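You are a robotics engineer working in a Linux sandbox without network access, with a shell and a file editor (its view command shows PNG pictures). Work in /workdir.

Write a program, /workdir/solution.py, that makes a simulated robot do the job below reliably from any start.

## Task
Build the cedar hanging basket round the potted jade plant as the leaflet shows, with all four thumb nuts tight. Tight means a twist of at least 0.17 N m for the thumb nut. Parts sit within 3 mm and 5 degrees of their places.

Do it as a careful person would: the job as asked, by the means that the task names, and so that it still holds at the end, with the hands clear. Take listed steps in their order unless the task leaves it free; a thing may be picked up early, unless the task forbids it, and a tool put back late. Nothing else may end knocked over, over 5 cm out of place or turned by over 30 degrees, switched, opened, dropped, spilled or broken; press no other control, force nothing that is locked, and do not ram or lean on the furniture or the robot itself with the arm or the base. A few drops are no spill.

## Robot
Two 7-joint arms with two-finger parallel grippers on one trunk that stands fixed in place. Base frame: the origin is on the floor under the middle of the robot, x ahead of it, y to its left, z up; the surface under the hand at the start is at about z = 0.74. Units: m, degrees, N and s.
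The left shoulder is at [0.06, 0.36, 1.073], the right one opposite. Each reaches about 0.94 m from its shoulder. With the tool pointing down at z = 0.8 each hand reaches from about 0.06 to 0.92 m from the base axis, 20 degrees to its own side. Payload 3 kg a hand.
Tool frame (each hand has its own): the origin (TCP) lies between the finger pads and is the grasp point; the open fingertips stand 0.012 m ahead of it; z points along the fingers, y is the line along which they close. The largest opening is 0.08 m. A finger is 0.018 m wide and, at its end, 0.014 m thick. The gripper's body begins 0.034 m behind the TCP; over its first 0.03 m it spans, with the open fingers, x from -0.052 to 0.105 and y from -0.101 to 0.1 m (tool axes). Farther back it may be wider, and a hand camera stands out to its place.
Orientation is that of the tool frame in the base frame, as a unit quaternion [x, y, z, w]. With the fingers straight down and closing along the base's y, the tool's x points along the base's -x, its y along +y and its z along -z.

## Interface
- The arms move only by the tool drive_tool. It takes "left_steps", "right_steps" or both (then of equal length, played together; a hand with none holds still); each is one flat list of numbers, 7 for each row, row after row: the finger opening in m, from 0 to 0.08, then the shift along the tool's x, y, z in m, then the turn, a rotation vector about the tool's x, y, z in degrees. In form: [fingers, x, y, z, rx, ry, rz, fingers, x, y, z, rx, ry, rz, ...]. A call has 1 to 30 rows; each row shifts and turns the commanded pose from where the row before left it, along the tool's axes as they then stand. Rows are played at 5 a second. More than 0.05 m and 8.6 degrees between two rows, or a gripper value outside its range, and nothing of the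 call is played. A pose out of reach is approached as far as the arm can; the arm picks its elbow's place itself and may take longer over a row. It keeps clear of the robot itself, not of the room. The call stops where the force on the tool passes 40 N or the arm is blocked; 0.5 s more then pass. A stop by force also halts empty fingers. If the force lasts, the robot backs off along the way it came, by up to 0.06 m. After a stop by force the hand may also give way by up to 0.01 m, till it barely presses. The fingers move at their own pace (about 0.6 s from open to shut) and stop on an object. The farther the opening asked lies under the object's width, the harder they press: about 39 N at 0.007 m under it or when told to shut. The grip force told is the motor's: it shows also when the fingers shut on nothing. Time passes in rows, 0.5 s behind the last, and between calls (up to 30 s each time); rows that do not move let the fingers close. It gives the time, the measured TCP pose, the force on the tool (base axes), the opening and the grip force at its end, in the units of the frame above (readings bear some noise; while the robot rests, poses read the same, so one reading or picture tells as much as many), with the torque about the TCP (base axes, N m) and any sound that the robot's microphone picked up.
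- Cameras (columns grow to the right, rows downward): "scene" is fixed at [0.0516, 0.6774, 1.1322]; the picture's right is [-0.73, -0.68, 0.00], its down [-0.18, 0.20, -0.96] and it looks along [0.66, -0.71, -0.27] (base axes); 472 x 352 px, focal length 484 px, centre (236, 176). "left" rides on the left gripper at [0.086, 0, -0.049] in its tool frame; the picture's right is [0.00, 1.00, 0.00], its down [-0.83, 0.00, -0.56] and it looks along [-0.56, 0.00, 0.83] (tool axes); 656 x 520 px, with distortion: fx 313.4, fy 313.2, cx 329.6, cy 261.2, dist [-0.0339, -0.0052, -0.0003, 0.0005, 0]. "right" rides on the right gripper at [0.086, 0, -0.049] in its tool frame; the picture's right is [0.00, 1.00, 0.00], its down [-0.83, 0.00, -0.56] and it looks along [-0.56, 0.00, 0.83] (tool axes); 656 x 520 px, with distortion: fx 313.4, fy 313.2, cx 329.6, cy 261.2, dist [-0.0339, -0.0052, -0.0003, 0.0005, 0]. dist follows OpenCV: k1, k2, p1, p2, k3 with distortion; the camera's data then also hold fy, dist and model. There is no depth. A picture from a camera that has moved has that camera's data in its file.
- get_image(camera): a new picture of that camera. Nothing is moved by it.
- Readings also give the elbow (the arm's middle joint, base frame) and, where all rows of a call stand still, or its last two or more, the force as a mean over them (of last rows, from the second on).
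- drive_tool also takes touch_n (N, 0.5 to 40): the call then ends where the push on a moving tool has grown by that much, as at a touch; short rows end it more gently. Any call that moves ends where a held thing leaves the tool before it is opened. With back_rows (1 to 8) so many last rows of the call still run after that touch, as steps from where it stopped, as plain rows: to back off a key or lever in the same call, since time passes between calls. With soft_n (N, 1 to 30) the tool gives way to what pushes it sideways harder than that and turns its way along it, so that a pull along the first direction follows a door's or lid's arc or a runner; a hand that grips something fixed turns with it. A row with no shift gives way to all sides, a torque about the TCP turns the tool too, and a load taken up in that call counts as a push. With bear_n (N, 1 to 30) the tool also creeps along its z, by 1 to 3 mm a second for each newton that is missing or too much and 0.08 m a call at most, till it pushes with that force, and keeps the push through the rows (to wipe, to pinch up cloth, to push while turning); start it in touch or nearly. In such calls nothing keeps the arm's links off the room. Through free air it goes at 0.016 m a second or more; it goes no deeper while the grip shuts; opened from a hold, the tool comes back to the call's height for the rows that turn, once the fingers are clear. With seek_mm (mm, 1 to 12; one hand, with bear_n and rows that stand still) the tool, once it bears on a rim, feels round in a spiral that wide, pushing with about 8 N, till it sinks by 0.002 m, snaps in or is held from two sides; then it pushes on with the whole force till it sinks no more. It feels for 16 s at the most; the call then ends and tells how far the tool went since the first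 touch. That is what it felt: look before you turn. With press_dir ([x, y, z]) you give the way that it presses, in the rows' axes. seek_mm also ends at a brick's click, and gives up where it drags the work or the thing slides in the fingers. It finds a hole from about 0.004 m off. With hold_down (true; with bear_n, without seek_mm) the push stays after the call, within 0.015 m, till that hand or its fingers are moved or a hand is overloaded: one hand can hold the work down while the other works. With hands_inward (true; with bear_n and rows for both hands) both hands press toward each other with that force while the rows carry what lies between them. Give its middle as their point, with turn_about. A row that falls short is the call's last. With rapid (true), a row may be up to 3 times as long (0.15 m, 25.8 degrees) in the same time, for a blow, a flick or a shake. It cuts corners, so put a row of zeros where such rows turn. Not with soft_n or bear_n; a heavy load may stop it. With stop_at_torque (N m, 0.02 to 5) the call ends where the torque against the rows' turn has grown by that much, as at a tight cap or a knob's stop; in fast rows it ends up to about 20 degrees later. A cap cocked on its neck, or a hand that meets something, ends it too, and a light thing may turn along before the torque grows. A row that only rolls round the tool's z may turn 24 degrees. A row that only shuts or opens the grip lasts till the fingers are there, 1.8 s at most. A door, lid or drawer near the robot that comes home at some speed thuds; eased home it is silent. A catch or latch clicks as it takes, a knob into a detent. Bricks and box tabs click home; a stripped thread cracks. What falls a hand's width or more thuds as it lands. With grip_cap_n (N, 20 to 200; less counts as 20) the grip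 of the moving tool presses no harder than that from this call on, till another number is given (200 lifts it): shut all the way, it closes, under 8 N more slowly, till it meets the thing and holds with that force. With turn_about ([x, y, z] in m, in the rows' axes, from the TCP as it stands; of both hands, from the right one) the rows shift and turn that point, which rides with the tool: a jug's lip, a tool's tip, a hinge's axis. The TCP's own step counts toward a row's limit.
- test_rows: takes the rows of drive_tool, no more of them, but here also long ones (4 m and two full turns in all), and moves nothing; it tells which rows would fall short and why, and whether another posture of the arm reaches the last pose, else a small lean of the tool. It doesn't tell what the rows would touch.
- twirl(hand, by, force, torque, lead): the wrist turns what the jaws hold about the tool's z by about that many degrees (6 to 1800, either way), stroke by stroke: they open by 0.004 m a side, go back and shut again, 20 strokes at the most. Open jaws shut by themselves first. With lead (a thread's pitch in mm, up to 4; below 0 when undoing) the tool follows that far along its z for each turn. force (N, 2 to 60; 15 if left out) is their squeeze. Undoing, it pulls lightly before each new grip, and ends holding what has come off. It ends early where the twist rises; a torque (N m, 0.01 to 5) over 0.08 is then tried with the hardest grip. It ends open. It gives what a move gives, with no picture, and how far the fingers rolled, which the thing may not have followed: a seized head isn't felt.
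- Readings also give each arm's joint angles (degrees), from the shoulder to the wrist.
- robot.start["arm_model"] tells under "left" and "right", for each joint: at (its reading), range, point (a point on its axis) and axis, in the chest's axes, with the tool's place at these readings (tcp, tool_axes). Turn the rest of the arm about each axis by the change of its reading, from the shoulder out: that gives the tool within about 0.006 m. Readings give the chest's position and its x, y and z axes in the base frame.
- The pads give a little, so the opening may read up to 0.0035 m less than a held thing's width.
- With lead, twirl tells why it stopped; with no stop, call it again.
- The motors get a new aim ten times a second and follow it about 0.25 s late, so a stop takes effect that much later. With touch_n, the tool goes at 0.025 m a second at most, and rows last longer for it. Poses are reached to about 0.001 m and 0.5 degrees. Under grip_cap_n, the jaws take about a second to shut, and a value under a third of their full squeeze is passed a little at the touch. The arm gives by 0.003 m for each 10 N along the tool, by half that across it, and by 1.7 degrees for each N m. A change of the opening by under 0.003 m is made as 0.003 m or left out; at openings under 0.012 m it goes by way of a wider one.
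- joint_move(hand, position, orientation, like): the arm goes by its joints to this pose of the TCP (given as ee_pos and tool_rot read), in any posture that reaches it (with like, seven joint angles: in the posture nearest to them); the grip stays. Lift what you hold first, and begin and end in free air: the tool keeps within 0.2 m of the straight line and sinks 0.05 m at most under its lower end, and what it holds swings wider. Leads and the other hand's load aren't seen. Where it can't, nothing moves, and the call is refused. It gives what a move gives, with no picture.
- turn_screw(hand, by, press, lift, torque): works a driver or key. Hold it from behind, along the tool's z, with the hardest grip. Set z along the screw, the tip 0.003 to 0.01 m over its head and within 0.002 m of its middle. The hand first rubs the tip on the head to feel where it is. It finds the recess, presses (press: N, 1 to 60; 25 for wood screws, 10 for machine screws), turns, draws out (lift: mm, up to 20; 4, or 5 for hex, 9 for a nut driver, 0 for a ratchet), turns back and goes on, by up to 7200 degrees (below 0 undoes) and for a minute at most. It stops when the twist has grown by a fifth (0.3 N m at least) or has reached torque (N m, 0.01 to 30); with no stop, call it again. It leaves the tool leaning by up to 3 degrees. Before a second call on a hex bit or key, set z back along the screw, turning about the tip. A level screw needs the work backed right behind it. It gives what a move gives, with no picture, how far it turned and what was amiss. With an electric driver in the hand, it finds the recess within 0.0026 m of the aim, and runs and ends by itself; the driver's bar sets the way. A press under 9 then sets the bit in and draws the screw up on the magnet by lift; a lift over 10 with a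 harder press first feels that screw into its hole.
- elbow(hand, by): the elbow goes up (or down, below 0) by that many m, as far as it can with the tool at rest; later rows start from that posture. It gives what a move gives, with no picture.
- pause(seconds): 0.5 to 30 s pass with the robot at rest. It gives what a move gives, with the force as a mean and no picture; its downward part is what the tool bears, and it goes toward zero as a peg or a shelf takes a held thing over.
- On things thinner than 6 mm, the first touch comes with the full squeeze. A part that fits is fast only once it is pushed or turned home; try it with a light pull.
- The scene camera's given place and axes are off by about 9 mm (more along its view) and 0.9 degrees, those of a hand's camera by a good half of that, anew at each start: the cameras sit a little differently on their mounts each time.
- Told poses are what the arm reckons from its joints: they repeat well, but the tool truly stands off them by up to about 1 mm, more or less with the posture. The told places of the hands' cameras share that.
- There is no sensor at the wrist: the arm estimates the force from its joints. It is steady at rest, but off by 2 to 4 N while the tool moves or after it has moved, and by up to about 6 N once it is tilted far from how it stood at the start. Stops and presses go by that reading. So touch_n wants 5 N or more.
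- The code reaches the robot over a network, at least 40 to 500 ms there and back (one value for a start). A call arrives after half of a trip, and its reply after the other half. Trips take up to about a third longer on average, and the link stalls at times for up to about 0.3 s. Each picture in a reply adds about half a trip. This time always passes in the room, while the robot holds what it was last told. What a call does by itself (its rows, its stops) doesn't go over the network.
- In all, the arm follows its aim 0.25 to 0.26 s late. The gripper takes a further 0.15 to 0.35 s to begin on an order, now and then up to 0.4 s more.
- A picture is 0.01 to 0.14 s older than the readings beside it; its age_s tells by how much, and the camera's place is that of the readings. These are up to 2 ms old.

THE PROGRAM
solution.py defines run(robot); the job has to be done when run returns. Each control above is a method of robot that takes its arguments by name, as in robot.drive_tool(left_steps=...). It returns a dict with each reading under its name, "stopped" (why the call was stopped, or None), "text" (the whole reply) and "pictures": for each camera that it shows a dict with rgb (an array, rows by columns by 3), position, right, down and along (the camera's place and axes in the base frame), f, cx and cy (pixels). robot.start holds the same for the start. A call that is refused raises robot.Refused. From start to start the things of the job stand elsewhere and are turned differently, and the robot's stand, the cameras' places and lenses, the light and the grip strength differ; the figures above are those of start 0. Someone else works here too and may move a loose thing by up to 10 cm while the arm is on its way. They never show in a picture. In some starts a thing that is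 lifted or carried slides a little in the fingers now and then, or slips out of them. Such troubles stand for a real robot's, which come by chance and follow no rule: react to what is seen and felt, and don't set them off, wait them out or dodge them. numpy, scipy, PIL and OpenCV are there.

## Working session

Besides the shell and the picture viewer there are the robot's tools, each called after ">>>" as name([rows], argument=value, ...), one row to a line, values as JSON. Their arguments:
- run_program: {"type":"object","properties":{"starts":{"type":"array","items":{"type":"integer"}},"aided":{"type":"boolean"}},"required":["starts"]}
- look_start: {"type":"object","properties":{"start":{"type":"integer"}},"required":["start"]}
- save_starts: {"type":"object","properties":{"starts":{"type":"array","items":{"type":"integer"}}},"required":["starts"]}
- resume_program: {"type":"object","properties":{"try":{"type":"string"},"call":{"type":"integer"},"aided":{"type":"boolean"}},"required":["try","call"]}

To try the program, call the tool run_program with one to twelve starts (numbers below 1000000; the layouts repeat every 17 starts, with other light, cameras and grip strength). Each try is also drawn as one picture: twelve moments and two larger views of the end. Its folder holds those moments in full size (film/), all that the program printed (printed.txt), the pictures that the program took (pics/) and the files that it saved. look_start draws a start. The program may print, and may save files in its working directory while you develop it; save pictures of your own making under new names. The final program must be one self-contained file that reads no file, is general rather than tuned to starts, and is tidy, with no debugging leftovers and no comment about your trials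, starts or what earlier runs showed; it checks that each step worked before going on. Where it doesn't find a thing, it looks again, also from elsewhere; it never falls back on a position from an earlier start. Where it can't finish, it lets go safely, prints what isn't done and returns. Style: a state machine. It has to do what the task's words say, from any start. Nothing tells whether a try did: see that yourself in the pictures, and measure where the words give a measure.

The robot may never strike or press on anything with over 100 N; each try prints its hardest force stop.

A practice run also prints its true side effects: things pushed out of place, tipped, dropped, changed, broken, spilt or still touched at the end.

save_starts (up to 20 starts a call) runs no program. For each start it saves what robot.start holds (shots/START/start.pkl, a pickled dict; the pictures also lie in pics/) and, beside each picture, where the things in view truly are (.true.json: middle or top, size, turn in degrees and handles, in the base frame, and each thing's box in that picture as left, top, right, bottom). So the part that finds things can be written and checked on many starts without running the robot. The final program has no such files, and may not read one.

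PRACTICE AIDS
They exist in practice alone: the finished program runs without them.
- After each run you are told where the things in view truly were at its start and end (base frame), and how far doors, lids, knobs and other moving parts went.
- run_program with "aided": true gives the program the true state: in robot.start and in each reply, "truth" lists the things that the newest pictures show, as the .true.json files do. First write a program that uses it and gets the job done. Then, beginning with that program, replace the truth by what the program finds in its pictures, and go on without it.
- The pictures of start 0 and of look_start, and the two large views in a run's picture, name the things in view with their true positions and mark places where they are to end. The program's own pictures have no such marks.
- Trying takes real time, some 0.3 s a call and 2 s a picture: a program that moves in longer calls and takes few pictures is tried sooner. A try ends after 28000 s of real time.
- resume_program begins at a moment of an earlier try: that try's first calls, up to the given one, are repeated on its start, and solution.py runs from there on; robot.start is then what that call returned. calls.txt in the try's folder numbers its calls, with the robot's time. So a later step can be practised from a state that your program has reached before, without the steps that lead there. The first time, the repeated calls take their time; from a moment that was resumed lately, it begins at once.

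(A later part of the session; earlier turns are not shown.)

```bash
cd /workdir; (timeout 560 python3 t_near.py nut 5 40 > /tmp/near_nut.txt 2>&1; timeout 560 python3 t_near.py slat 5 30 > /tmp/near_slat.txt 2>&1 ) & (timeout 1100 python3 t_plan.py 014 > /tmp/plan.txt 2>&1 &) ; cat src/10_core.py src/12_shapes.py
```

```text
import math
from collections import namedtuple
from enum import Enum
from functools import lru_cache
from itertools import islice, product

import cv2
import numpy as np
from scipy import ndimage
from scipy.optimize import least_squares
from scipy.sparse.csgraph import dijkstra
from scipy.spatial.transform import Rotation

HANDS = ("left", "right")
UP = np.array([0.0, 0.0, 1.0])
DOWN = np.diag([-1.0, 1.0, -1.0])     # tool axes: fingers down, camera on the robot's side
OPEN = 0.08


# ---------------------------------------------------------------- poses

def spin(axis, degrees):
    """Rotation matrix about the x, y or z axis."""
    c, s = np.cos(np.radians(degrees)), np.sin(np.radians(degrees))
    i, j = {"x": (1, 2), "y": (2, 0), "z": (0, 1)}[axis]
    R = np.eye(3)
    R[i, i], R[i, j], R[j, i], R[j, j] = c, -s, s, c
    return R


def rotation(vector):
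    return cv2.Rodrigues(np.asarray(vector, float).reshape(3, 1))[0]


def rotvec(R):
    return Rotation.from_matrix(R).as_rotvec()


def wrap(degrees, period=360.0):
    return (degrees + period / 2) % period - period / 2


def bearing(v):
    return float(np.degrees(np.arctan2(v[1], v[0])))


def heading(degrees):
    return spin("z", degrees)[:, 0]


def unit(v):
    return v / np.sqrt((v * v).sum(-1, keepdims=True) + 1e-24)


def cross(a, b):
    return np.array([a[1] * b[2] - a[2] * b[1], a[2] * b[0] - a[0] * b[2], a[0] * b[1] - a[1] * b[0]])


def at_height(p, z):
    return np.array([p[0], p[1], z])


def tool_axes(yaw, pitch=0.0, roll=0.0):
    """Fingers down, the camera on the side opposite to `yaw`; a positive pitch raises the camera."""
    return spin("z", yaw) @ spin("x", roll) @ spin("y", pitch) @ DOWN


class Pose:
    """A rigid frame: origin p and axes R."""

    def __init__(self, p, R=None):
        self.p = np.array(p, float)
        self.R = np.eye(3) if R is None else np.array(R, float)

    def __matmul__(self, other):
        return Pose(self.p + self.R @ other.p, self.R @ other.R)

    def __call__(self, points):
        return np.asarray(points) @ self.R.T + self.p

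    def inverse(self):
        return Pose(-self.R.T @ self.p, self.R.T)

    def shifted(self, shift):
        return Pose(self.p + shift, self.R)

    def raised(self, dz):
        return self.shifted(dz * UP)

    def nudged(self, twist):
        """Shifted and turned about its own origin, both along the outer axes."""
        return Pose(self.p + twist[:3], rotation(twist[3:]) @ self.R)

    def twist_to(self, other):
        return np.r_[other.p - self.p, rotvec(other.R @ self.R.T)]

    def gap(self, other):
        twist = self.twist_to(other)
        return np.linalg.norm(twist[:3]), np.degrees(np.linalg.norm(twist[3:]))

    @property
    def yaw(self):
        return bearing(self.R[:, 0])

    @property
    def tilt(self):
        return float(np.degrees(np.arccos(np.clip(self.R[2, 2], -1, 1))))


def rolled(degrees):
    return Pose(np.zeros(3), spin("x", degrees))


def flat_pose(x, y, z, yaw):
    return Pose([x, y, z], spin("z", yaw))


# ---------------------------------------------------------------- the things of the job

SLAT_SIDE = 0.02
ROD_OFFSET = 0.08                     # the rods stand at plus or minus this, both ways, from the floor's middle
ROD_TOP = 0.107
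BOARD_TOP = 0.012
RAIL_TOP = 0.032
STACK_TOP = RAIL_TOP + 3 * SLAT_SIDE
EYE_THICKNESS = 0.003
NUT_HEIGHT = 0.016
CORNERS = ROD_OFFSET * np.array([[1.0, 1, 0], [-1, 1, 0], [-1, -1, 0], [1, -1, 0]])

# For each material: the map in which it stands out, and by how much at least (grey levels; below 0 if darker).
CONTRASTS = {"wood": ("warm", 14), "brass": ("gold", 9.5), "pot": ("lush", 6), "steel": ("blue", 22),
             "iron": ("red", -10), "hole": ("red", -22), "soil": ("lush", -6)}


def box_surface(low, high, spacing=0.005):
    lines = [np.linspace(a, b, max(2, int(np.ceil((b - a) / spacing)) + 1)) for a, b in zip(low, high)]
    points = np.stack(np.meshgrid(*lines, indexing="ij"), -1).reshape(-1, 3)
    return points[((points == np.array(low)) | (points == np.array(high))).any(1)]


def circle(axis, count):
    """Unit vectors all round an axis."""
    first = unit(np.cross(axis, np.eye(3)[np.argmin(np.abs(axis))]))
    angles = np.linspace(0, 2 * np.pi, count, endpoint=False)[:, None]
    return np.cos(angles) * first + np.sin(angles) * np.cross(axis, first)


def middles(length, spacing):
    count = max(2, int(round(length / spacing)))
    return (np.arange(count)[:, None] + 0.5) / count


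class Block:
    """A box along the axes of its thing."""

    def __init__(self, material, middle, size):
        self.material, self.middle, self.half = material, np.array(middle, float), np.array(size, float) / 2
        points, along, faces = [], [], []
        for i, a, b in np.ndindex(3, 2, 2):
            normals = np.eye(3)[[(i + 1) % 3, (i + 2) % 3]] * [[2 * a - 1], [2 * b - 1]]
            steps = (2 * middles(2 * self.half[i], 0.007) - 1) * np.eye(3)[i]
            points.append(self.middle + (normals.sum(0) + steps) * self.half)
            along += [np.eye(3)[i]] * len(steps)
            faces += [normals] * len(steps)
        self.points, self.along, self.faces = np.vstack(points), np.array(along), np.array(faces)

    def surface(self):
        return box_surface(self.middle - self.half, self.middle + self.half, 0.007)

    def outline(self, eye):
        """Points on the outline as seen from `eye`, the way it runs there, and the way outward."""
        facing = np.einsum("nfi,ni->nf", self.faces, eye - self.points) > 0
        edge = facing[:, 0] != facing[:, 1]
        return self.points[edge], self.along[edge], self.faces[edge].sum(1)

    def depth(self, eye, rays):
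        ends = (self.middle - eye + self.half * [[[-1]], [[1]]]) / rays
        enter, leave = ends.min(0).max(1), ends.max(0).min(1)
        return np.where((enter < leave) & (enter > 0), enter, np.inf)


class Bar:
    """A cylinder or cone from a to b. Seen at a slope under `gloss`, its ends mirror the room and don't count as part of it."""

    def __init__(self, material, a, b, radius, end_radius=None, gloss=0.0):
        self.material, self.a, self.b, self.radius, self.gloss = material, np.array(a, float), np.array(b, float), radius, gloss
        self.length = np.linalg.norm(self.b - self.a)
        self.axis = (self.b - self.a) / self.length
        self.flare = 0.0 if end_radius is None else (end_radius - radius) / self.length
        self.round = circle(self.axis, int(np.clip(radius / 0.0005, 8, 48)))

    def skin(self, along, outward):
        return self.a + along * self.axis + (self.radius + self.flare * along) * outward

    def surface(self):
        along = np.linspace(0, self.length, int(self.length / 0.007) + 2)
        lids = [self.a + end * self.axis + share * (self.radius + self.flare * end) * self.round[::3]
                for end in (0, self.length) for share in np.arange(0, self.radius - 0.004, 0.008) / self.radius]
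        return np.vstack([self.skin(s, self.round) for s in along] + lids)

    def outline(self, eye):
        height = (eye - self.a) @ self.axis
        across = eye - self.a - height * self.axis
        limit = self.radius + self.flare * height
        parts = [(np.empty((0, 3)),) * 3]
        if abs(limit) < np.linalg.norm(across):
            cosine = limit / np.linalg.norm(across)
            along = middles(self.length, min(0.007, self.length / 5)) * self.length
            for sine in np.sqrt(1 - cosine ** 2) * np.array([-1, 1]):
                outward = cosine * unit(across) + sine * np.cross(self.axis, unit(across)) + 0 * along
                parts.append((self.skin(along, outward), self.axis + self.flare * outward, outward))
        if self.radius > 0.0025:
            for end, way in ((0.0, -1), (self.length, 1)):
                outward = self.round[(self.round @ across > limit) != (way * (height - end) > self.gloss * np.linalg.norm(across))]
                parts.append((self.skin(end, outward), np.cross(self.axis, outward), outward + way * self.axis))
        return [np.vstack(column) for column in zip(*parts)]

    def depth(self, eye, rays):
        offset = eye - self.a
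        start, rate = offset @ self.axis, rays @ self.axis + 1e-12
        near, far = np.sort((np.array([[0], [self.length]]) - start) / rate, 0)
        radius = self.radius + self.flare * start
        a = 1 - rate ** 2 * (1 + self.flare ** 2)
        b = rays @ offset - rate * (start + self.flare * radius)
        c = offset @ offset - start ** 2 - radius ** 2
        best = np.full(len(rays), np.inf)
        entry = (-b - np.sqrt(np.maximum(b * b - a * c, 0))) / np.where(np.abs(a) < 1e-9, 1e-9, a) + 1e-5
        for t in (np.clip(entry, near, far), near):
            best = np.where((a * t * t + 2 * b * t + c < 0) & (t > 0), t, best)
        return best


class Hole:
    """The mouth of a bore in a flat face."""
    material = "hole"

    def __init__(self, middle, normal, radius):
        self.middle, self.normal, self.radius = np.array(middle, float), np.array(normal, float), radius
        self.round = circle(self.normal, 16)

    def shown(self, eye):
        return np.full(len(self.round), unit(eye - self.middle) @ self.normal > 0.2)

    def outline(self, eye):
        outward = self.round[self.shown(eye)]
        return self.middle + self.radius * outward, np.cross(self.normal, outward), outward


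class Brim(Hole):
    """The inner edge of the pot's rim; its near part stands out against the soil."""
    material = "soil"

    def __init__(self, middle, radius):
        super().__init__(middle, UP, radius)
        self.round = circle(UP, 72)

    def shown(self, eye):
        return self.round @ unit(at_height(eye, 0)) > 0.85


def hoop(material, middle, axis, radius, thickness, count):
    points = np.array(middle) + radius * circle(np.array(axis, float), count)
    return [Bar(material, a, b, thickness / 2) for a, b in zip(points, np.roll(points, 1, 0))]


class Shape:
    """The form of a kind of thing, in its own frame."""

    def __init__(self, name, solids, holes=()):
        self.name, self.solids = name, solids
        self.marks = [part for part in solids if part.material in CONTRASTS] + list(holes)
        self.cloud = np.vstack([part.surface() for part in solids])
        self.low, self.high = self.cloud.min(0), self.cloud.max(0)
        self.middle = (self.low + self.high) / 2
        self.radius = np.linalg.norm(self.cloud - self.middle, axis=1).max()
        self.tall = self.high[2] - self.low[2] > 0.05


def floor_shape():
    solids = [Block(material, (0, y, (low + high) / 2), (0.199, 0.024, high - low)) for y in np.linspace(-0.08, 0.08, 6)
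              for material, low, high in (("shade", 0, BOARD_TOP - 0.0005), ("wood", BOARD_TOP - 0.0005, BOARD_TOP))]
    solids += [Block("wood", (x, 0, RAIL_TOP - SLAT_SIDE / 2), (SLAT_SIDE, 0.2, SLAT_SIDE)) for x in (-0.08, 0.08)]
    solids += hoop("ring", (0, 0, BOARD_TOP + 0.004), UP, 0.045, 0.008, 10)
    for corner in CORNERS:
        solids += [Bar("shank", corner + RAIL_TOP * UP, corner + 0.093 * UP, 0.003),
                   Bar("steel", corner + 0.093 * UP, corner + 0.102 * UP, 0.0031),
                   Bar("steel", corner + 0.102 * UP, corner + ROD_TOP * UP, 0.0031, 0.0022)]
    return Shape("floor", solids)


def hanger_shape():
    solids = KNOB.solids + hoop("loop", 0.2245 * UP, (0, 1, 0), 0.0165, 0.004, 10)
    for corner in CORNERS:
        bends = [r * unit(corner) + z * UP for r, z in ((0.102, 0.003), (0.075, 0.003), (0.066, 0.05), (0.007, 0.172))]
        solids += [Bar("iron", corner, corner + EYE_THICKNESS * UP, 0.0105), Bar("tab", bends[0], bends[1], 0.003)]
        solids += [Bar("iron", a, b, 0.0018) for a, b in zip(bends[1:], bends[2:])]
    return Shape("hanger", solids)


FLOOR = floor_shape()
KNOB = Shape("knob", [Bar("wood", 0.172 * UP, 0.208 * UP, 0.013)])
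HANGER = hanger_shape()
SLAT = Shape("slat", [Block("wood", (0, 0, 0), (0.2, SLAT_SIDE, SLAT_SIDE))],
             [Hole((x, 0, z * SLAT_SIDE / 2), z * UP, 0.00375) for x in (-ROD_OFFSET, ROD_OFFSET) for z in (-1, 1)])
NUT = Shape("nut", [Bar("brass", -0.008 * UP, -0.003 * UP, 0.0079), Bar("brass", -0.003 * UP, 0.0063 * UP, 0.0126),
                    Bar("brass", 0.0063 * UP, 0.008 * UP, 0.0126, 0.0116, 0.27), Bar("mirror", 0.008 * UP, 0.00802 * UP, 0.0116)],
            [Hole(z * NUT_HEIGHT / 2 * UP, z * UP, 0.0032) for z in (-1, 1)])
PLANT = Shape("plant", [Bar("pot wall", 0 * UP, 0.0857 * UP, 0.0355, 0.046), Bar("pot", 0.0857 * UP, 0.0915 * UP, 0.0497),
                        Bar("trunk", 0.092 * UP, 0.14 * UP, 0.008)]
              + [Block("leaves", (0, y, 0.125), (0.036, 0.032, 0.062)) for y in (-0.028, 0.028)], [Brim(0.0915 * UP, 0.0466)])
RAILS = [flat_pose(side * ROD_OFFSET, 0, RAIL_TOP - SLAT_SIDE / 2, 90) for side in (-1, 1)]
KIT = {FLOOR: 1, SLAT: 6, PLANT: 1, HANGER: 1, NUT: 4}
NUT_TILTS = (67, 90)                  # a nut on its side lies at one of these


def lying(shape, axes, place, level):
    """The pose of a shape that has these axes and touches the table."""
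    return Pose(at_height(place, level - (shape.cloud @ axes[2]).min()), axes)


def ways_to_lie(shape, pose, level):
    """The poses in which a part may have come to lie near a pose."""
    turn = spin("z", pose.yaw)
    ways = [(np.eye(3), 0.0)]
    if shape is SLAT:
        ways = product((np.eye(3), spin("x", 90)), np.arange(-0.096, 0.1, 0.012))
    if shape is NUT:
        ways += [(spin("y", 180), 0.0)] + [(spin("z", yaw) @ spin("y", tilt), 0.0) for tilt in NUT_TILTS for yaw in range(0, 360, 30)]
    return [lying(shape, turn @ axes, pose.p + along * turn[:, 0], level) for axes, along in ways]


class Thing:
    """A part of the kit. It rides on its base: the floor once it is built in, an arm while it is held."""

    def __init__(self, shape, pose, base=None):
        self.shape, self.base = shape, base
        self.pose = pose

    @property
    def pose(self):
        return self.base.pose @ self.place if self.base else self.place

    @pose.setter
    def pose(self, pose):
        self.place = self.base.pose.inverse() @ pose if self.base else pose

    def rest_on(self, base):
        pose, self.base = self.pose, base
        self.pose = pose

    def slats(self, scene):
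        """The slats that ride on it."""
        return [other for other in scene if other.base is self and other.shape is SLAT]

    @property
    def loose(self):
        return self.base is None and self.shape is not FLOOR

    @property
    def upright(self):
        return self.pose.tilt < 30

    @property
    def middle(self):
        return self.pose(self.shape.middle)

    @property
    def cloud(self):
        return self.pose(self.shape.cloud)
```

```bash
cd /workdir; cat src/15_view.py src/16_fit.py src/17_calib.py
```

```text
# ---------------------------------------------------------------- cameras

BLENDS = {"red": (1, 0, 0), "blue": (0, 0, 1), "warm": (1, 0, -1), "lush": (-1.3, 1, 0)}


def camera_axes(picture):
    return Rotation.from_matrix(np.stack([picture["right"], picture["down"], picture["along"]], 1)).as_matrix()


class Lens:
    """What stays the same for a hand's camera: its mount in the tool frame and its colour cast."""

    def __init__(self, picture, tool):
        self.mount = tool.inverse() @ Pose(picture["position"], camera_axes(picture))
        self.told_axes = self.mount.R
        self.balance = np.ones(3, np.float32)

    def balance_on(self, views):
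        """Takes the commonest colour, that of the table, for grey."""
        pixels = np.vstack([view.rgb[20:340:6, 20:-20:6].reshape(-1, 3) for view in views]) + 4.0
        tints = np.log(pixels / pixels[:, 1:2])
        tint = np.median(tints, 0)
        for _ in range(4):
            tint = np.median(tints[np.abs(tints - tint).max(1) < 0.06], 0)
        self.balance = np.exp(-tint).astype(np.float32)


class View:
    """A picture of a hand's camera, with projection and maps of the materials in it."""

    def __init__(self, picture, tool, opening, lens):
        self.rgb = np.asarray(picture["rgb"])
        self.lens, self.opening, self.told = lens, opening, tool
        self.axes = camera_axes(picture)
        self.focal = np.array([picture["f"], picture.get("fy", picture["f"])], float)
        self.centre = np.array([picture["cx"], picture["cy"]], float) - 0.5
        self.dist = np.array(picture.get("dist", np.zeros(5)), float)
        self.size = np.array(self.rgb.shape[1::-1])
        self.maps, self.held = {}, []

    @property
    def tool(self):
        return Pose(self.told.p, self.axes @ self.lens.told_axes.T)

    @property
    def camera(self):
        return self.tool @ self.lens.mount

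    def distort(self, x, y):
        k1, k2, p1, p2, k3 = self.dist
        r = x * x + y * y
        gain = 1 + r * (k1 + r * (k2 + r * k3))
        return x * gain + 2 * p1 * x * y + p2 * (r + 2 * x * x), y * gain + p1 * (r + 2 * y * y) + 2 * p2 * x * y

    def project(self, points):
        camera = self.camera
        q = (np.asarray(points) - camera.p) @ camera.R
        depth = np.maximum(q[..., 2], 1e-4)
        x, y = self.distort(np.clip(q[..., 0] / depth, -1.4, 1.4), np.clip(q[..., 1] / depth, -1.4, 1.4))
        return np.stack([x, y], -1) * self.focal + self.centre

    def rays(self, pixels):
        wanted = (np.asarray(pixels, float) - self.centre) / self.focal
        flat = wanted.copy()
        for _ in range(6):
            flat += wanted - np.stack(self.distort(flat[..., 0], flat[..., 1]), -1)
        return np.concatenate([flat, np.ones_like(flat[..., :1])], -1) @ self.camera.R.T

    def on_plane(self, pixels, z):
        rays, eye = self.rays(pixels), self.camera.p
        return eye + rays * (z - eye[2]) / np.minimum(rays[..., 2:], -1e-6)

    def sample(self, name, pixels):
        """A map's values at pixel places (an array of rows by columns by 2); zero outside the picture."""
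        pixels = np.asarray(pixels, np.float32)
        if not pixels.size:
            return pixels[..., 0]
        return cv2.remap(self.map(name), pixels[..., 0], pixels[..., 1], cv2.INTER_LINEAR)

    def at(self, name, points):
        return self.sample(name, self.project(points)[None])[0]

    def map(self, name):
        if name not in self.maps:
            self.maps[name] = np.ascontiguousarray(self.compute(name), np.float32)
        return self.maps[name]

    def compute(self, name):
        if name == "open":
            return self.unhidden()
        colour = self.rgb * self.lens.balance
        if name in BLENDS:
            return colour @ np.float32(BLENDS[name])
        if name == "gold":
            return (colour[..., 1] - colour[..., 2]) / (1 + colour[..., 1] / 300)
        red, green, blue = np.moveaxis(cv2.GaussianBlur(colour, (0, 0), 0.8) + 4, -1, 0)
        ruddy, yellow = np.log(red / green), np.log(green / blue)
        if name == "wood":
            return (ruddy > 0.13) & (yellow > 0.03) & (yellow < 0.22 + 0.9 * ruddy) & (red > 30)
        if name == "brass":
            return (yellow > 0.3 + 0.9 * np.maximum(ruddy, 0)) & (ruddy > -0.12) & (red > 40)
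        if name == "green":
            return (ruddy < -0.16) & (yellow > 0.08)
        grey = (np.abs(ruddy) < 0.09) & (np.abs(yellow - 0.01) < 0.11)
        level = np.median(green[grey & (self.map("open") > 0)]) if grey.mean() > 0.02 else 120.0
        if name == "table":
            return grey & (green > 0.5 * level) & (green < 1.45 * level)
        if name == "white":
            return (np.abs(ruddy) < 0.14) & (np.abs(yellow) < 0.25) & (green > min(1.3 * level, 225))
        if name == "wire":
            return np.clip(cv2.medianBlur(np.clip(red, 0, 255).astype(np.uint8), 21) / red - 1, 0, 0.6) * (ruddy < 0.15)
        raise ValueError(name)

    def unhidden(self):
        """One where the hand's own fingers and body are not in the way."""
        mask = np.zeros(self.rgb.shape[:2], np.uint8)
        mask[3:-3, 3:-3] = 1
        for low, high in finger_boxes(self.opening) + [((-0.02, -0.1, -0.045), (0.02, 0.1, -0.032))]:
            corners = self.tool(box_surface(np.array(low) - 0.001, np.array(high) + 0.001, 0.01))
            cv2.fillConvexPoly(mask, cv2.convexHull(self.project(corners).astype(np.int32)), 0)
        return mask


def finger_boxes(opening):
    """Boxes (low and high corner, tool frame) round both fingers."""
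    boxes = []
    for inner, outer, top, bottom, half in ((0.0, 0.0145, -0.006, 0.012, 0.009), (0.0, 0.02, -0.014, -0.006, 0.0095),
                                            (0.009, 0.027, -0.034, -0.014, 0.0105)):
        inner, outer = inner + opening / 2, outer + opening / 2
        boxes += [((-half, inner, top), (half, outer, bottom)), ((-half, -outer, top), (half, -inner, bottom))]
    return boxes


# ---------------------------------------------------------------- fitting shapes to pictures

# How far a pose may give in a fit: m along and degrees about the base's axes.
ON_TABLE = (0.01, 0.01, 0, 0, 0, 6.0)
STANDING = (0.01, 0.01, 0.001, 0, 0, 6.0)
KNOWN = (0.003, 0.003, 0.001, 0, 0, 1.5)
SEATED = (0.002, 0.002, 0.002, 2.0, 2.0, 2.0)
ANYHOW = (0.01, 0.01, 0.01, 8.0, 8.0, 8.0)


def first_hits(eye, rays, things):
    """For each ray (of unit length) the depth and the material (its first word) of the first thing that it meets."""
    depth, material = np.full(len(rays), np.inf), np.full(len(rays), "", "U8")
    for thing in things:
        offset = thing.middle - eye
        near = np.flatnonzero(offset @ offset - (rays @ offset) ** 2 < thing.shape.radius ** 2)
        if len(near):
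            own_eye, own_rays = thing.pose.inverse()(eye), rays[near] @ thing.pose.R + 1e-12
            for part in thing.shape.solids:
                hit = part.depth(own_eye, own_rays)
                closer = hit < depth[near]
                depth[near[closer]], material[near[closer]] = hit[closer], part.material.split()[0]
    return depth, material


class Edges:
    """The outline of a thing where a view can show it, and how far off it the picture's own edges lie."""

    def __init__(self, thing, view, scene, reach, material, pivot):
        eye, pose = view.camera.p, thing.pose
        on_end = thing.shape is SLAT and abs(pose.R[2, 0]) > 0.9      # then the light shines through its holes
        parts = [part for part in (thing.shape.solids if on_end else thing.shape.marks) if material in (None, part.material)]
        outlines = [part.outline(pose.inverse()(eye)) for part in parts]
        points, along, outward = (np.vstack(column) @ pose.R.T for column in zip(*outlines))
        points = points + pose.p
        material = np.repeat([part.material for part in parts], [len(outline[0]) for outline in outlines])
        pixels = view.project(points)
        slopes = (view.project(points + 1e-4 * np.eye(3)[:, None]) - pixels) / 1e-4
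        normals = unit(np.einsum("ni,inj->nj", along, slopes))[:, ::-1] * [1, -1]
        normals *= np.where(np.einsum("ni,inj,nj->n", outward, slopes, normals) < 0, -1, 1)[:, None]
        distance = np.linalg.norm(points - eye, axis=1)
        light = np.where(np.isin(material, ("wood", "brass")), view.sample("red", (pixels - 2.5 * normals)[None])[0] / 110, 1)
        keep = np.flatnonzero((view.sample("open", pixels[None])[0] > 0.99) & (light > 0.28))
        beside = pixels[keep] + np.where(np.isin(material[keep], ("hole", "soil")), 0, 2.0)[:, None] * normals[keep]
        depth, behind = first_hits(eye, unit(view.rays(beside)), [thing] + view.held + [t for t in scene if t is not thing])
        keep = keep[(depth > distance[keep] - 0.002) & (behind != material[keep])]
        self.material, self.pixels, self.normals = material[keep], pixels[keep], normals[keep]
        self.scale = view.focal[0] / distance[keep]
        slope = np.einsum("inj,nj->ni", slopes[:, keep], self.normals)
        self.jacobian = np.hstack([slope, np.cross(points[keep] - pivot, slope)])
        self.shift = np.full(len(keep), np.nan)
        for name in np.unique(self.material):
            rows = self.material == name
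            spans, (chart, least) = np.clip(reach * self.scale[rows], 2.0, 30.0), CONTRASTS[name]
            least = least * np.clip(light[keep][rows], 0.45, 1)[:, None]
            self.shift[rows] = strongest_step(view, chart, least, self.pixels[rows], self.normals[rows], spans)


def strongest_step(view, name, least, pixels, normals, spans):
    """How far along each normal (pixels) a map steps down by at least `least`; NaN where it doesn't."""
    steps = np.arange(-np.ceil(spans.max()) - 2, np.ceil(spans.max()) + 2.1, 0.5)
    line = pixels[:, None] + steps[:, None] * normals[:, None]
    drop = ndimage.correlate1d(view.sample(name, line) / least, [0.25, 0.4, 0.35, 0, -0.35, -0.4, -0.25], 1)
    shown = ndimage.minimum_filter1d(view.sample("open", line), 7, 1) > 0.99
    peak = shown & (drop > 1) & (drop >= ndimage.maximum_filter1d(drop, 3, 1)) & (np.abs(steps) <= spans[:, None])
    worth = np.where(peak, drop * np.exp(-(steps / spans[:, None]) ** 2), 0)
    best = np.clip(worth.argmax(1), 1, len(steps) - 2)
    before, top, after = (drop[np.arange(len(best)), best + k] for k in (-1, 0, 1))
    fine = 0.25 * (before - after) / np.minimum(before - 2 * top + after, -1e-6)
    return np.where(peak.any(1), steps[best] + fine, np.nan)


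def fit(thing, views, scene=(), give=ON_TABLE, reaches=(0.006, 0.003, 0.0015), material=None, frame=None, riders=()):
    """Moves a thing's pose till its outline lies on the edges in the views; it gives along and about `frame`.

    Returns the share of the visible outline that found an edge, and the number of visible outline points.
    """
    frame = frame or Pose(thing.pose.p)
    give = np.kron(np.eye(2), frame.R) * np.r_[give[:3], np.radians(give[3:])]
    give[:3] += np.cross(give[3:].T, thing.pose.p - frame.p).T
    moved, share, count = np.zeros(6), 0.0, 0
    for reach in reaches:
        edges = [Edges(part, view, scene, reach, material, thing.pose.p) for view in views for part in (thing, *riders)]
        shift, scale = (np.concatenate([getattr(e, name) for e in edges] + [[]]) for name in ("shift", "scale"))
        found, count = np.isfinite(shift), len(shift)
        if found.sum() < 6:
            return 0.0, count
        jacobian = np.vstack([e.jacobian for e in edges])[found] @ give
        shift, scale = shift[found], scale[found]
        step = np.zeros(6)
        for slack in np.geomspace(0.6, 0.15, 6):
            weight = 1 / (1 + ((jacobian @ step - shift) / np.maximum(0.6, slack * reach * scale)) ** 2)
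            step = np.linalg.solve(jacobian.T * weight @ jacobian + np.eye(6), jacobian.T * weight @ shift - moved)
        thing.pose, moved = thing.pose.nudged(give @ step), moved + step
        share = np.sum(np.abs(jacobian @ step - shift) < np.maximum(1.2, 0.001 * scale)) / count
    return share, count


def best_views(thing, views, count=6):
    """The views that show most of a thing, and largest."""
    def worth(view):
        points = thing.pose(thing.shape.cloud[::max(1, len(thing.shape.cloud) // 60)])
        return view.at("open", points).mean() ** 2 / np.linalg.norm(view.camera.p - thing.middle)
    return [view for view in sorted(views, key=worth, reverse=True)[:count] if worth(view) > 0.1]


# ---------------------------------------------------------------- calibrating a hand's camera on the holes in the parts

def measure_holes(view, guesses):
    """Middles of the level, round holes near these points, and whether there is one."""
    middles_, spokes = np.array(guesses, float).reshape(-1, 3), circle(UP, 24)
    radii = np.arange(0.0012, 0.0063, 0.0002)
    terms = np.c_[spokes[:, :2], np.ones(len(spokes))]
    for _ in range(4):
        pixels = view.project(middles_[:, None, None] + spokes[:, None] * radii[:, None]).reshape(-1, len(radii), 2)
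        profile = view.sample("red", pixels).reshape(-1, len(spokes), len(radii))
        rise = np.maximum(np.diff(profile), 0) ** 3 + 1e-6
        rim = (rise * (radii[1:] - 0.0001)).sum(-1) / rise.sum(-1)
        solution = rim @ np.linalg.pinv(terms).T
        middles_[:, :2] += solution[:, :2]
    inner, outer = profile[..., 0], profile[..., -6]
    shown = view.sample("open", pixels[:, -1].reshape(-1, len(spokes), 2)).min(1) > 0.99
    ringed = np.maximum(*(view.sample(name, pixels[:, -6].reshape(-1, len(spokes), 2)) for name in ("wood", "brass")))
    good = (shown & (ringed.mean(1) > 0.7) & (outer > 1.25 * inner + 8).all(1) & (np.abs(solution[:, 2] - 0.0035) < 0.001)
            & ((rim - solution @ terms.T).std(1) < 0.0003))
    return middles_, good


def holes_in(view, z):
    """Pixels of all the holes that a view shows at about the height z."""
    red = view.map("red")
    around = cv2.GaussianBlur(red, (0, 0), 4.5)
    dark = (around - cv2.GaussianBlur(red, (0, 0), 1.6)) / (around + 10)
    coloured = cv2.blur(np.maximum(view.map("wood"), view.map("brass")), (13, 13)) > 0.4
    rows, columns = np.nonzero((dark > 0.12) & (dark >= cv2.dilate(dark, np.ones((7, 7)))) & coloured)
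    points = view.on_plane(np.c_[columns, rows], z)
    points = points[np.linalg.norm(points - view.camera.p, axis=1) < 0.55]
    points, good = measure_holes(view, points)
    return view.project(points[good])


def meet(eyes, rays, labels):
    """For each label, the point nearest to its rays."""
    across = np.eye(3) - rays[:, :, None] * rays[:, None]
    normal, target = np.zeros((labels.max() + 1, 3, 3)), np.zeros((labels.max() + 1, 3, 1))
    np.add.at(normal, labels, across)
    np.add.at(target, labels, across @ eyes[..., None])
    return np.linalg.solve(normal + 1e-9 * np.eye(3), target)[..., 0]


def sight_lines(views, pixels):
    eyes = np.vstack([np.tile(view.camera.p, (len(own), 1)) for view, own in zip(views, pixels)])
    return eyes, unit(np.vstack([view.rays(own) for view, own in zip(views, pixels)]))


def rough_mount(lens, views, z):
    """Shifts the mount so that the holes of all views fall together. Returns their places, or None."""
    pixels = [holes_in(view, z) for view in views]
    owner = np.repeat(np.arange(len(views)), [len(own) for own in pixels])
    eyes, rays = sight_lines(views, pixels)
    points = eyes + rays * (z - eyes[:, 2:]) / rays[:, 2:]
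    axes = np.array([view.tool.R for view in views])[owner]
    slopes = axes - (rays / rays[:, 2:])[:, :, None] * axes[:, 2:]
    a, b = np.nonzero((owner[:, None] < owner) & (np.linalg.norm(points[:, None] - points, axis=2) < 0.08))
    shifts = np.stack(np.meshgrid(*[np.arange(-0.03, 0.031, 0.003)] * 3), -1).reshape(-1, 3)
    votes = [np.exp(-((points[a] - points[b] + (slopes[a] - slopes[b]) @ shift) ** 2).sum(1) / 0.005 ** 2).sum()
             for shift in shifts]
    shift = shifts[np.argmax(votes)]
    points = points + slopes @ shift
    places = []
    while len(points):
        near = np.linalg.norm(points[:, None] - points, axis=2) < 0.008
        group = near[near.sum(1).argmax()]
        if group.sum() >= 3:
            places.append(points[group].mean(0))
        points = points[~group]
    if len(places) < 5:
        return None
    lens.mount = lens.mount.shifted(shift)
    return np.array(places)


def calibrate(lens, views, level):
    """Finds the camera's true mount. Returns the height of the table, or None if the views don't suffice."""
    lens.balance_on(views)
    for view in views:
        view.maps.clear()
    told = lens.mount
    places = rough_mount(lens, views, level + SLAT_SIDE - 0.001)
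    if places is None:
        return None
    for _ in range(3):
        measured = [measure_holes(view, places) for view in views]
        seen = np.array([good for _, good in measured])
        seen &= seen.sum(0) >= 3
        if seen.any(0).sum() < 5:
            lens.mount = told
            return None
        pixels = [view.project(points[good]) for view, (points, _), good in zip(views, measured, seen)]
        labels, start = np.nonzero(seen)[1], lens.mount

        def misses(twist):
            lens.mount = start.nudged(twist)
            eyes, rays = sight_lines(views, pixels)
            return (np.cross(unit(meet(eyes, rays, labels)[labels] - eyes), rays) * views[0].focal[0]).ravel()

        miss = misses(least_squares(misses, np.zeros(6), x_scale=0.001, loss="cauchy", f_scale=0.2).x)
        places = meet(*sight_lines(views, pixels), labels)[np.unique(labels)]
    if np.percentile(np.abs(miss), 80) > 0.5:
        lens.mount = told
        return None
    heights = np.sort(places[:, 2])
    return float(np.median(heights[heights > np.percentile(heights, 75) - 0.002])) - SLAT_SIDE
```

```bash
cd /workdir; cat src/18_find.py
```

```text
# ---------------------------------------------------------------- finding things in a set of views

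CELL = 0.0025
NEAREST = 0.35                        # nothing is put down nearer to the robot than this
LEAFLET_LEAN = 0.45                   # the leaflet leans back by at least this much for each metre of height
GRID = np.stack(np.meshgrid(np.arange(0.24, 1.06, CELL), np.arange(-0.72, 0.56, CELL), indexing="ij"), -1)


def stencil(shape, axes, heights=(-1, 1), growth=0.0):
    """A grid mask of what a turned shape fills between two heights, round its origin."""
    half = int((np.abs(shape.cloud[:, :2]).max() * 1.5 + growth) / CELL) + 2
    mask = np.zeros((2 * half + 1,) * 2, np.uint8)
    for part in shape.solids:
        points = part.surface() @ axes.T
        points = points[(points[:, 2] >= heights[0]) & (points[:, 2] <= heights[1])]
        if len(points):
            cv2.fillConvexPoly(mask, cv2.convexHull(np.rint(points[:, 1::-1] / CELL + half).astype(np.int32)), 1)
    return grown(mask, growth)


def grown(mask, by):
    size = 2 * int(round(abs(by) / CELL)) + 1
    operation = cv2.dilate if by > 0 else cv2.erode
    return operation(mask.astype(np.uint8), cv2.getStructuringElement(cv2.MORPH_ELLIPSE, (size, size))) > 0


def footprint(things, growth):
    mask = np.zeros(GRID.shape[:2], np.uint8)
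    for thing in things:
        cells = np.rint((thing.cloud[:, :2] - GRID[0, 0]) / CELL).astype(np.int32)
        cv2.fillConvexPoly(mask, cv2.convexHull(cells[:, ::-1].copy()), 1)
    return grown(mask, growth)


def is_new(part, scene):
    """Whether a part is not just one of its kind, or a rail, over again."""
    own = footprint([part], 0)
    scene = scene + [Thing(SLAT, thing.pose @ rail) for thing in scene if thing.shape is FLOOR for rail in RAILS]
    like = [other for other in scene if other.shape is part.shape and abs(other.pose.p[2] - part.pose.p[2]) < 0.015]
    return all((own & footprint([other], 0)).sum() < 0.4 * own.sum() for other in like)


def is_free(shape, pose, scene):
    """Whether a pose keeps a part off the place that the basket takes up."""
    return all(np.abs((thing.pose.inverse() @ pose)(shape.cloud)[:, :2]).max(1).min() > 0.085 for thing in scene if thing.shape is FLOOR)


def lacking(shape, things):
    return KIT[shape] - sum(thing.shape is shape for thing in things)


def leaf_yaw(offsets, weights):
    """The plant's yaw, from how green it is at some offsets from its trunk: the leaves spread along its y axis."""
    return np.degrees(np.angle((weights * (offsets[..., 0] + 1j * offsets[..., 1]) ** 2).sum())) / 2 - 90


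Trial = namedtuple("Trial", "share pose")


class Finder:
    """Lays the views over each other on level planes, and finds the things where they agree."""

    def __init__(self, views, level):
        self.views, self.level = views, level

    def counts(self, height, *names):
        """For each cell of a plane, how many views show each of these materials there."""
        points = np.dstack([GRID[::2, ::2], np.full(GRID[::2, ::2].shape[:2], self.level + height)])
        fine = np.indices(GRID.shape[:2], np.float32)[::-1] / 2
        sums = np.zeros((len(names),) + GRID.shape[:2], np.float32)
        for view in self.views:
            near = np.linalg.norm(points - view.camera.p, axis=2, keepdims=True) < 0.62
            coarse = np.dstack([view.project(points), near]).astype(np.float32)
            pixels = cv2.remap(coarse, *fine, cv2.INTER_LINEAR, borderMode=cv2.BORDER_REPLICATE)
            shown = view.sample("open", pixels) * pixels[..., 2]
            sums += [shown * view.sample(name, pixels) for name in names]
        return sums

    def evidence(self, height, name):
        """Near one where views see the material and none sees the table."""
        hits, misses = self.counts(height, name, "table")
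        return hits / (hits + 3 * misses + 0.7)

    def candidates(self, layers, shape, yaws, least, apart, count):
        """Level poses at which the shape's slices, each given as (map, heights), fit best."""
        best, best_yaw = np.full(GRID.shape[:2], -1.0, np.float32), np.zeros(GRID.shape[:2])
        for yaw in yaws:
            score = 0
            for values, heights in layers:
                inside = stencil(shape, spin("z", yaw), heights)
                border = grown(inside, 0.0075) & ~grown(inside, 0.0025)
                kernel = inside / inside.sum() - 0.6 * border / border.sum()
                score = score + cv2.filter2D(values, -1, kernel.astype(np.float32)) / len(layers)
            best_yaw[score > best] = yaw
            best = np.maximum(best, score)
        poses = []
        while len(poses) < count and best.max() > least:
            cell = np.unravel_index(best.argmax(), best.shape)
            poses.append(flat_pose(*GRID[cell], self.level - shape.low[2], best_yaw[cell]))
            best[np.linalg.norm(GRID - GRID[cell], axis=2) < apart] = -1
        return poses

    def tried(self, thing, pose, scene, give=ON_TABLE):
        """How well a thing fits from this pose on, and the pose that it comes to."""
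        before, thing.pose = thing.pose, pose
        share, count = fit(thing, best_views(thing, self.views), scene, give, (0.008, 0.004, 0.002), riders=thing.slats(scene))
        fitted, thing.pose = thing.pose, before
        return Trial(share if count > 12 else 0.0, fitted)

    def place(self, thing, poses, scene, least):
        """Gives a thing the best pose that fits from these on. False if none does."""
        best = max([self.tried(thing, pose, scene) for pose in poses] + [Trial(0.0, None)], key=lambda trial: trial.share)
        if best.share > least:
            thing.pose = best.pose
        return best.share > least

    def recognise(self, part, scene, least=0.5):
        """Fits a loose part where it is thought to be; if it fits poorly there, in the other ways that it might lie."""
        best = self.tried(part, part.pose, scene, ON_TABLE if abs(part.cloud[:, 2].min() - self.level) < 0.003 else ANYHOW)
        if best.share < 0.88:
            ways = ways_to_lie(part.shape, part.pose, self.level)
            others = [self.tried(part, pose, scene) for pose in ways if is_free(part.shape, pose, scene)]
            best = max([best] + others, key=lambda trial: trial.share + 0.08 * (trial is best) + 0.04 * (trial.pose.tilt < 1))
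        if best.share < 0.75 and part.shape is not NUT:
            leaning = self.tried(part, best.pose, scene, ANYHOW)
            best = leaning if leaning.share > best.share + 0.15 else best
        if best.share > least:
            part.pose = best.pose
        return best.share > least

    def floor(self, floor, scene):
        """Finds the floor, with the slats that are on it, anywhere on the table."""
        slats = [Block("wood", slat.place.p, np.abs(slat.place.R) @ (SLAT.high - SLAT.low)) for slat in floor.slats(scene)]
        top = max([RAIL_TOP] + [slat.middle[2] + SLAT_SIDE / 2 for slat in slats])
        layers = [(self.evidence(top - 0.002, "wood"), (top - 0.012, top + 0.001)),
                  (self.evidence(top - 0.024, "wood"), (top - 0.032, top - 0.012))]
        poses = self.candidates(layers, Shape("stack", FLOOR.solids + slats), np.arange(0, 180, 4.0), 0.1, 0.04, 3)
        yaw = floor.pose.yaw
        poses = [flat_pose(*pose.p, yaw + wrap(pose.yaw + turn - yaw, 180)) for pose in poses for turn in (0, 90)]
        return self.place(floor, poses, scene, 0.5)

    def plants(self, scene):
        layers = [(self.evidence(z, "green"), (z - 0.012, z + 0.012)) for z in (0.025, 0.055)]
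        plant = Thing(PLANT, Pose(UP))
        if self.place(plant, self.candidates(layers, PLANT, [0.0], 0.15, 0.04, 4), scene, 0.45):
            yield plant

    def turn_by_leaves(self, plant):
        """The pot is round, so only the leaves tell the plant's yaw."""
        top = plant.pose(0.13 * UP)
        offsets = GRID - top[:2]
        weight = sum(self.evidence(top[2] + z - self.level, "green") ** 4 for z in (-0.015, 0, 0.015))
        yaw = leaf_yaw(offsets, weight * (np.linalg.norm(offsets, axis=2) < 0.06))
        plant.pose = plant.pose @ flat_pose(0, 0, 0, wrap(yaw - plant.pose.yaw, 180))

    def hangers(self, scene):
        layers = []
        for z in (0.002, 0.025, 0.05):
            hits, seen = self.counts(z, "wire", "open")
            layers.append((hits / (seen + 1.5), (z - 0.006, z + 0.006)))
        hanger = Thing(HANGER, Pose(UP))
        if self.place(hanger, self.candidates(layers, HANGER, np.arange(0, 90, 2.0), 0.01, 0.02, 5), scene, 0.45):
            turned = [hanger.pose @ flat_pose(0, 0, 0, yaw) for yaw in (0, 90)]
            loop = np.array([part.a for part in HANGER.solids if part.material == "loop"])
            hanger.pose = max(turned, key=lambda pose: sum(view.at("wire", pose(loop)).sum() for view in self.views))
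            yield hanger

    def several(self, shape, evidence, yaws, scene):
        for pose in self.candidates([(evidence, (-1, 1))], shape, yaws, 0.2, 0.012, 6 * KIT[shape]):
            part = Thing(shape, pose)
            if is_new(part, scene) and self.recognise(part, scene, 0.6) and is_new(part, scene):
                yield part

    def slats(self, scene):
        wood = self.evidence(SLAT_SIDE - 0.001, "wood") * ~footprint([t for t in scene if t.shape is FLOOR], 0.004)
        yield from self.several(SLAT, wood, np.arange(0, 180, 2.0), scene)

    def nuts(self, scene):
        yield from self.several(NUT, self.evidence(0.012, "brass"), [0.0], scene)

    def ridges(self, centre, scene, count=8):
        """Poses near a point at which the top of a slat, level or sloping, would best explain wood above all that is known."""
        step, reach, half = 2 * CELL, 40, 20
        corner = np.rint((centre[:2] - GRID[0, 0]) / step).astype(int) - reach - half
        origin = np.r_[GRID[0, 0] + corner * step, self.level + 0.02 - half * step]
        volume = np.zeros((2 * (reach + half),) * 2 + (2 * half + 24,), np.float32)
        for k in range(half, volume.shape[2] - 8):
            warm, seen = self.counts(origin[2] + k * step - self.level, "warm", "open")
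            plane = np.pad(cv2.blur(warm / (seen + 0.5), (3, 3))[::2, ::2], len(volume))
            volume[..., k] = plane[corner[0] + len(volume):, corner[1] + len(volume):][:len(volume), :len(volume)]
        known = np.zeros(volume.shape, bool)
        cells = np.rint((np.vstack([thing.cloud for thing in scene]) - origin) / step).astype(int)
        known[tuple(cells[np.all((cells >= 0) & (cells < volume.shape), 1)].T)] = True
        layers = [np.where(ndimage.binary_dilation(known), 0, volume), -0.4 * volume]
        found = []
        for yaw, slope in product(range(0, 180, 4), range(-48, 49, 6)):
            axes = spin("z", yaw) @ spin("y", slope)
            cells = [(layers[side != 0], half + np.rint(axes @ (along, side, 0) / step).astype(int))
                     for along in np.linspace(-0.092, 0.092, 11) for side in (-0.017, 0, 0.017)]
            score = sum(layer[i:i + 2 * reach, j:j + 2 * reach, k:k + 24] for layer, (i, j, k) in cells)
            top = origin + step * (half + np.array(np.unravel_index(score.argmax(), score.shape)))
            found.append(Trial(score.max(), Pose(top - SLAT_SIDE / 2 * axes[:, 2], axes)))
        poses = []
        for _, pose in sorted(found, key=lambda trial: -trial.share):
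            if len(poses) < count and all(pose.gap(other)[0] > 0.015 or abs(pose.R[:, 0] @ other.R[:, 0]) < 0.975 for other in poses):
                poses.append(pose)
        return poses

    def perches(self, lost, scene):
        """Poses in which a part that is not on the table may have come to rest."""
        if lost.shape is SLAT:
            return [pose @ rolled(roll) for pose in self.ridges(lost.pose.p, scene) for roll in range(-30, 121, 30)]
        if lost.shape is NUT:
            return [pose.raised(z) for z in (BOARD_TOP, SLAT_SIDE, RAIL_TOP, STACK_TOP - SLAT_SIDE, STACK_TOP, STACK_TOP + 0.009)
                    for pose in self.candidates([(self.evidence(z + 0.012, "brass"), (-1, 1))], NUT, [0.0], 0.3, 0.012, 5)]
        seat = scene[0].pose @ SEATS[lost.shape][0]
        poses = [Pose(at_height(place, seat.p[2]) + shift, seat.R) for place in (seat.p, lost.pose.p)
                 for shift in product((0, -0.012, 0.012), (0, -0.012, 0.012), (0.003, 0.013))]
        if lost.shape is HANGER:
            wood, seen = self.counts(STACK_TOP + KNOB.middle[2], "wood", "open")
            knobs = self.candidates([(wood / (seen + 1.5), (-1, 1))], KNOB, [0.0], 0.2, 0.03, 2)
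            poses += [flat_pose(*knob.p[:2], seat.p[2], lost.pose.yaw + turn) for knob in knobs for turn in range(-40, 41, 10)]
        return poses

    def perched(self, lost, scene):
        """A lost part that lies or leans on something, if the views show one."""
        trials = [Trial(0.0, pose) for pose in self.perches(lost, scene)]
        for keep in (6, 3, 1):
            trials = [self.tried(Thing(lost.shape, pose), pose, scene, ANYHOW) for _, pose in trials]
            trials = sorted((trial for trial in trials if is_new(Thing(lost.shape, trial.pose), scene)), key=lambda trial: -trial.share)[:keep]
        return [Thing(lost.shape, pose) for share, pose in trials if share > 0.55 and pose(lost.shape.cloud)[:, 2].min() > self.level - 0.004]

    def kit(self, known):
        """All parts that the views show. Those known from before are first looked for where they were."""
        floor = next((thing for thing in known if thing.shape is FLOOR), Thing(FLOOR, Pose(UP)))
        if not (known and self.place(floor, [floor.pose], known, 0.5) or self.floor(floor, known)):
            return []
        things = [floor] + [thing for thing in known if thing.base is floor]
        for part in known:
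            if part.loose and self.recognise(part, known) and is_new(part, things):
                things.append(part)
        for shape, search in ((PLANT, self.plants), (HANGER, self.hangers), (SLAT, self.slats), (NUT, self.nuts)):
            for part in islice(search(things), lacking(shape, things)):
                things.append(part)
        for part in known:
            if part not in things and lacking(part.shape, things):
                things += self.perched(part, things)
        for part in things:
            if part.shape is PLANT and part.loose:
                self.turn_by_leaves(part)
        return things

    def surroundings(self, things):
        """The cells of the table that are free for the job, and points on the walls of all that is not part of it."""
        table, white, seen = self.counts(0.0, "table", "white", "open")
        own = footprint(things, 0.008)
        leaflet = grown(grown(grown((white > 0.45 * seen + 0.2) & ~own, -0.0075), 0.0575), -0.05)
        other = grown(grown((table < 0.25 * seen + 0.3) & ~own & ~grown(leaflet, 0.03), -0.015), 0.015)
        for z in (0.1, 0.15, 0.2, 0.25):
            green, seen = self.counts(z, "green", "open")
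            leaves = (green > 0.75 * seen) & (seen > 2.5) & ~footprint([t for t in things if t.shape is PLANT], 0.05)
            other |= grown(grown(leaves, -0.005), 0.005)
        points = []
        for mask, lean in ((leaflet, LEAFLET_LEAN), (other, 0.0)):
            wall = GRID[::3, ::3][(mask & ~grown(mask, -0.0075) & (GRID[..., 0] > NEAREST))[::3, ::3]]
            points += [np.c_[wall + (lean * z, 0), np.full(len(wall), self.level + z)] for z in np.arange(0.005, 0.28, 0.01)]
        return ~leaflet & ~other & (GRID[..., 0] > NEAREST), np.vstack(points)
```

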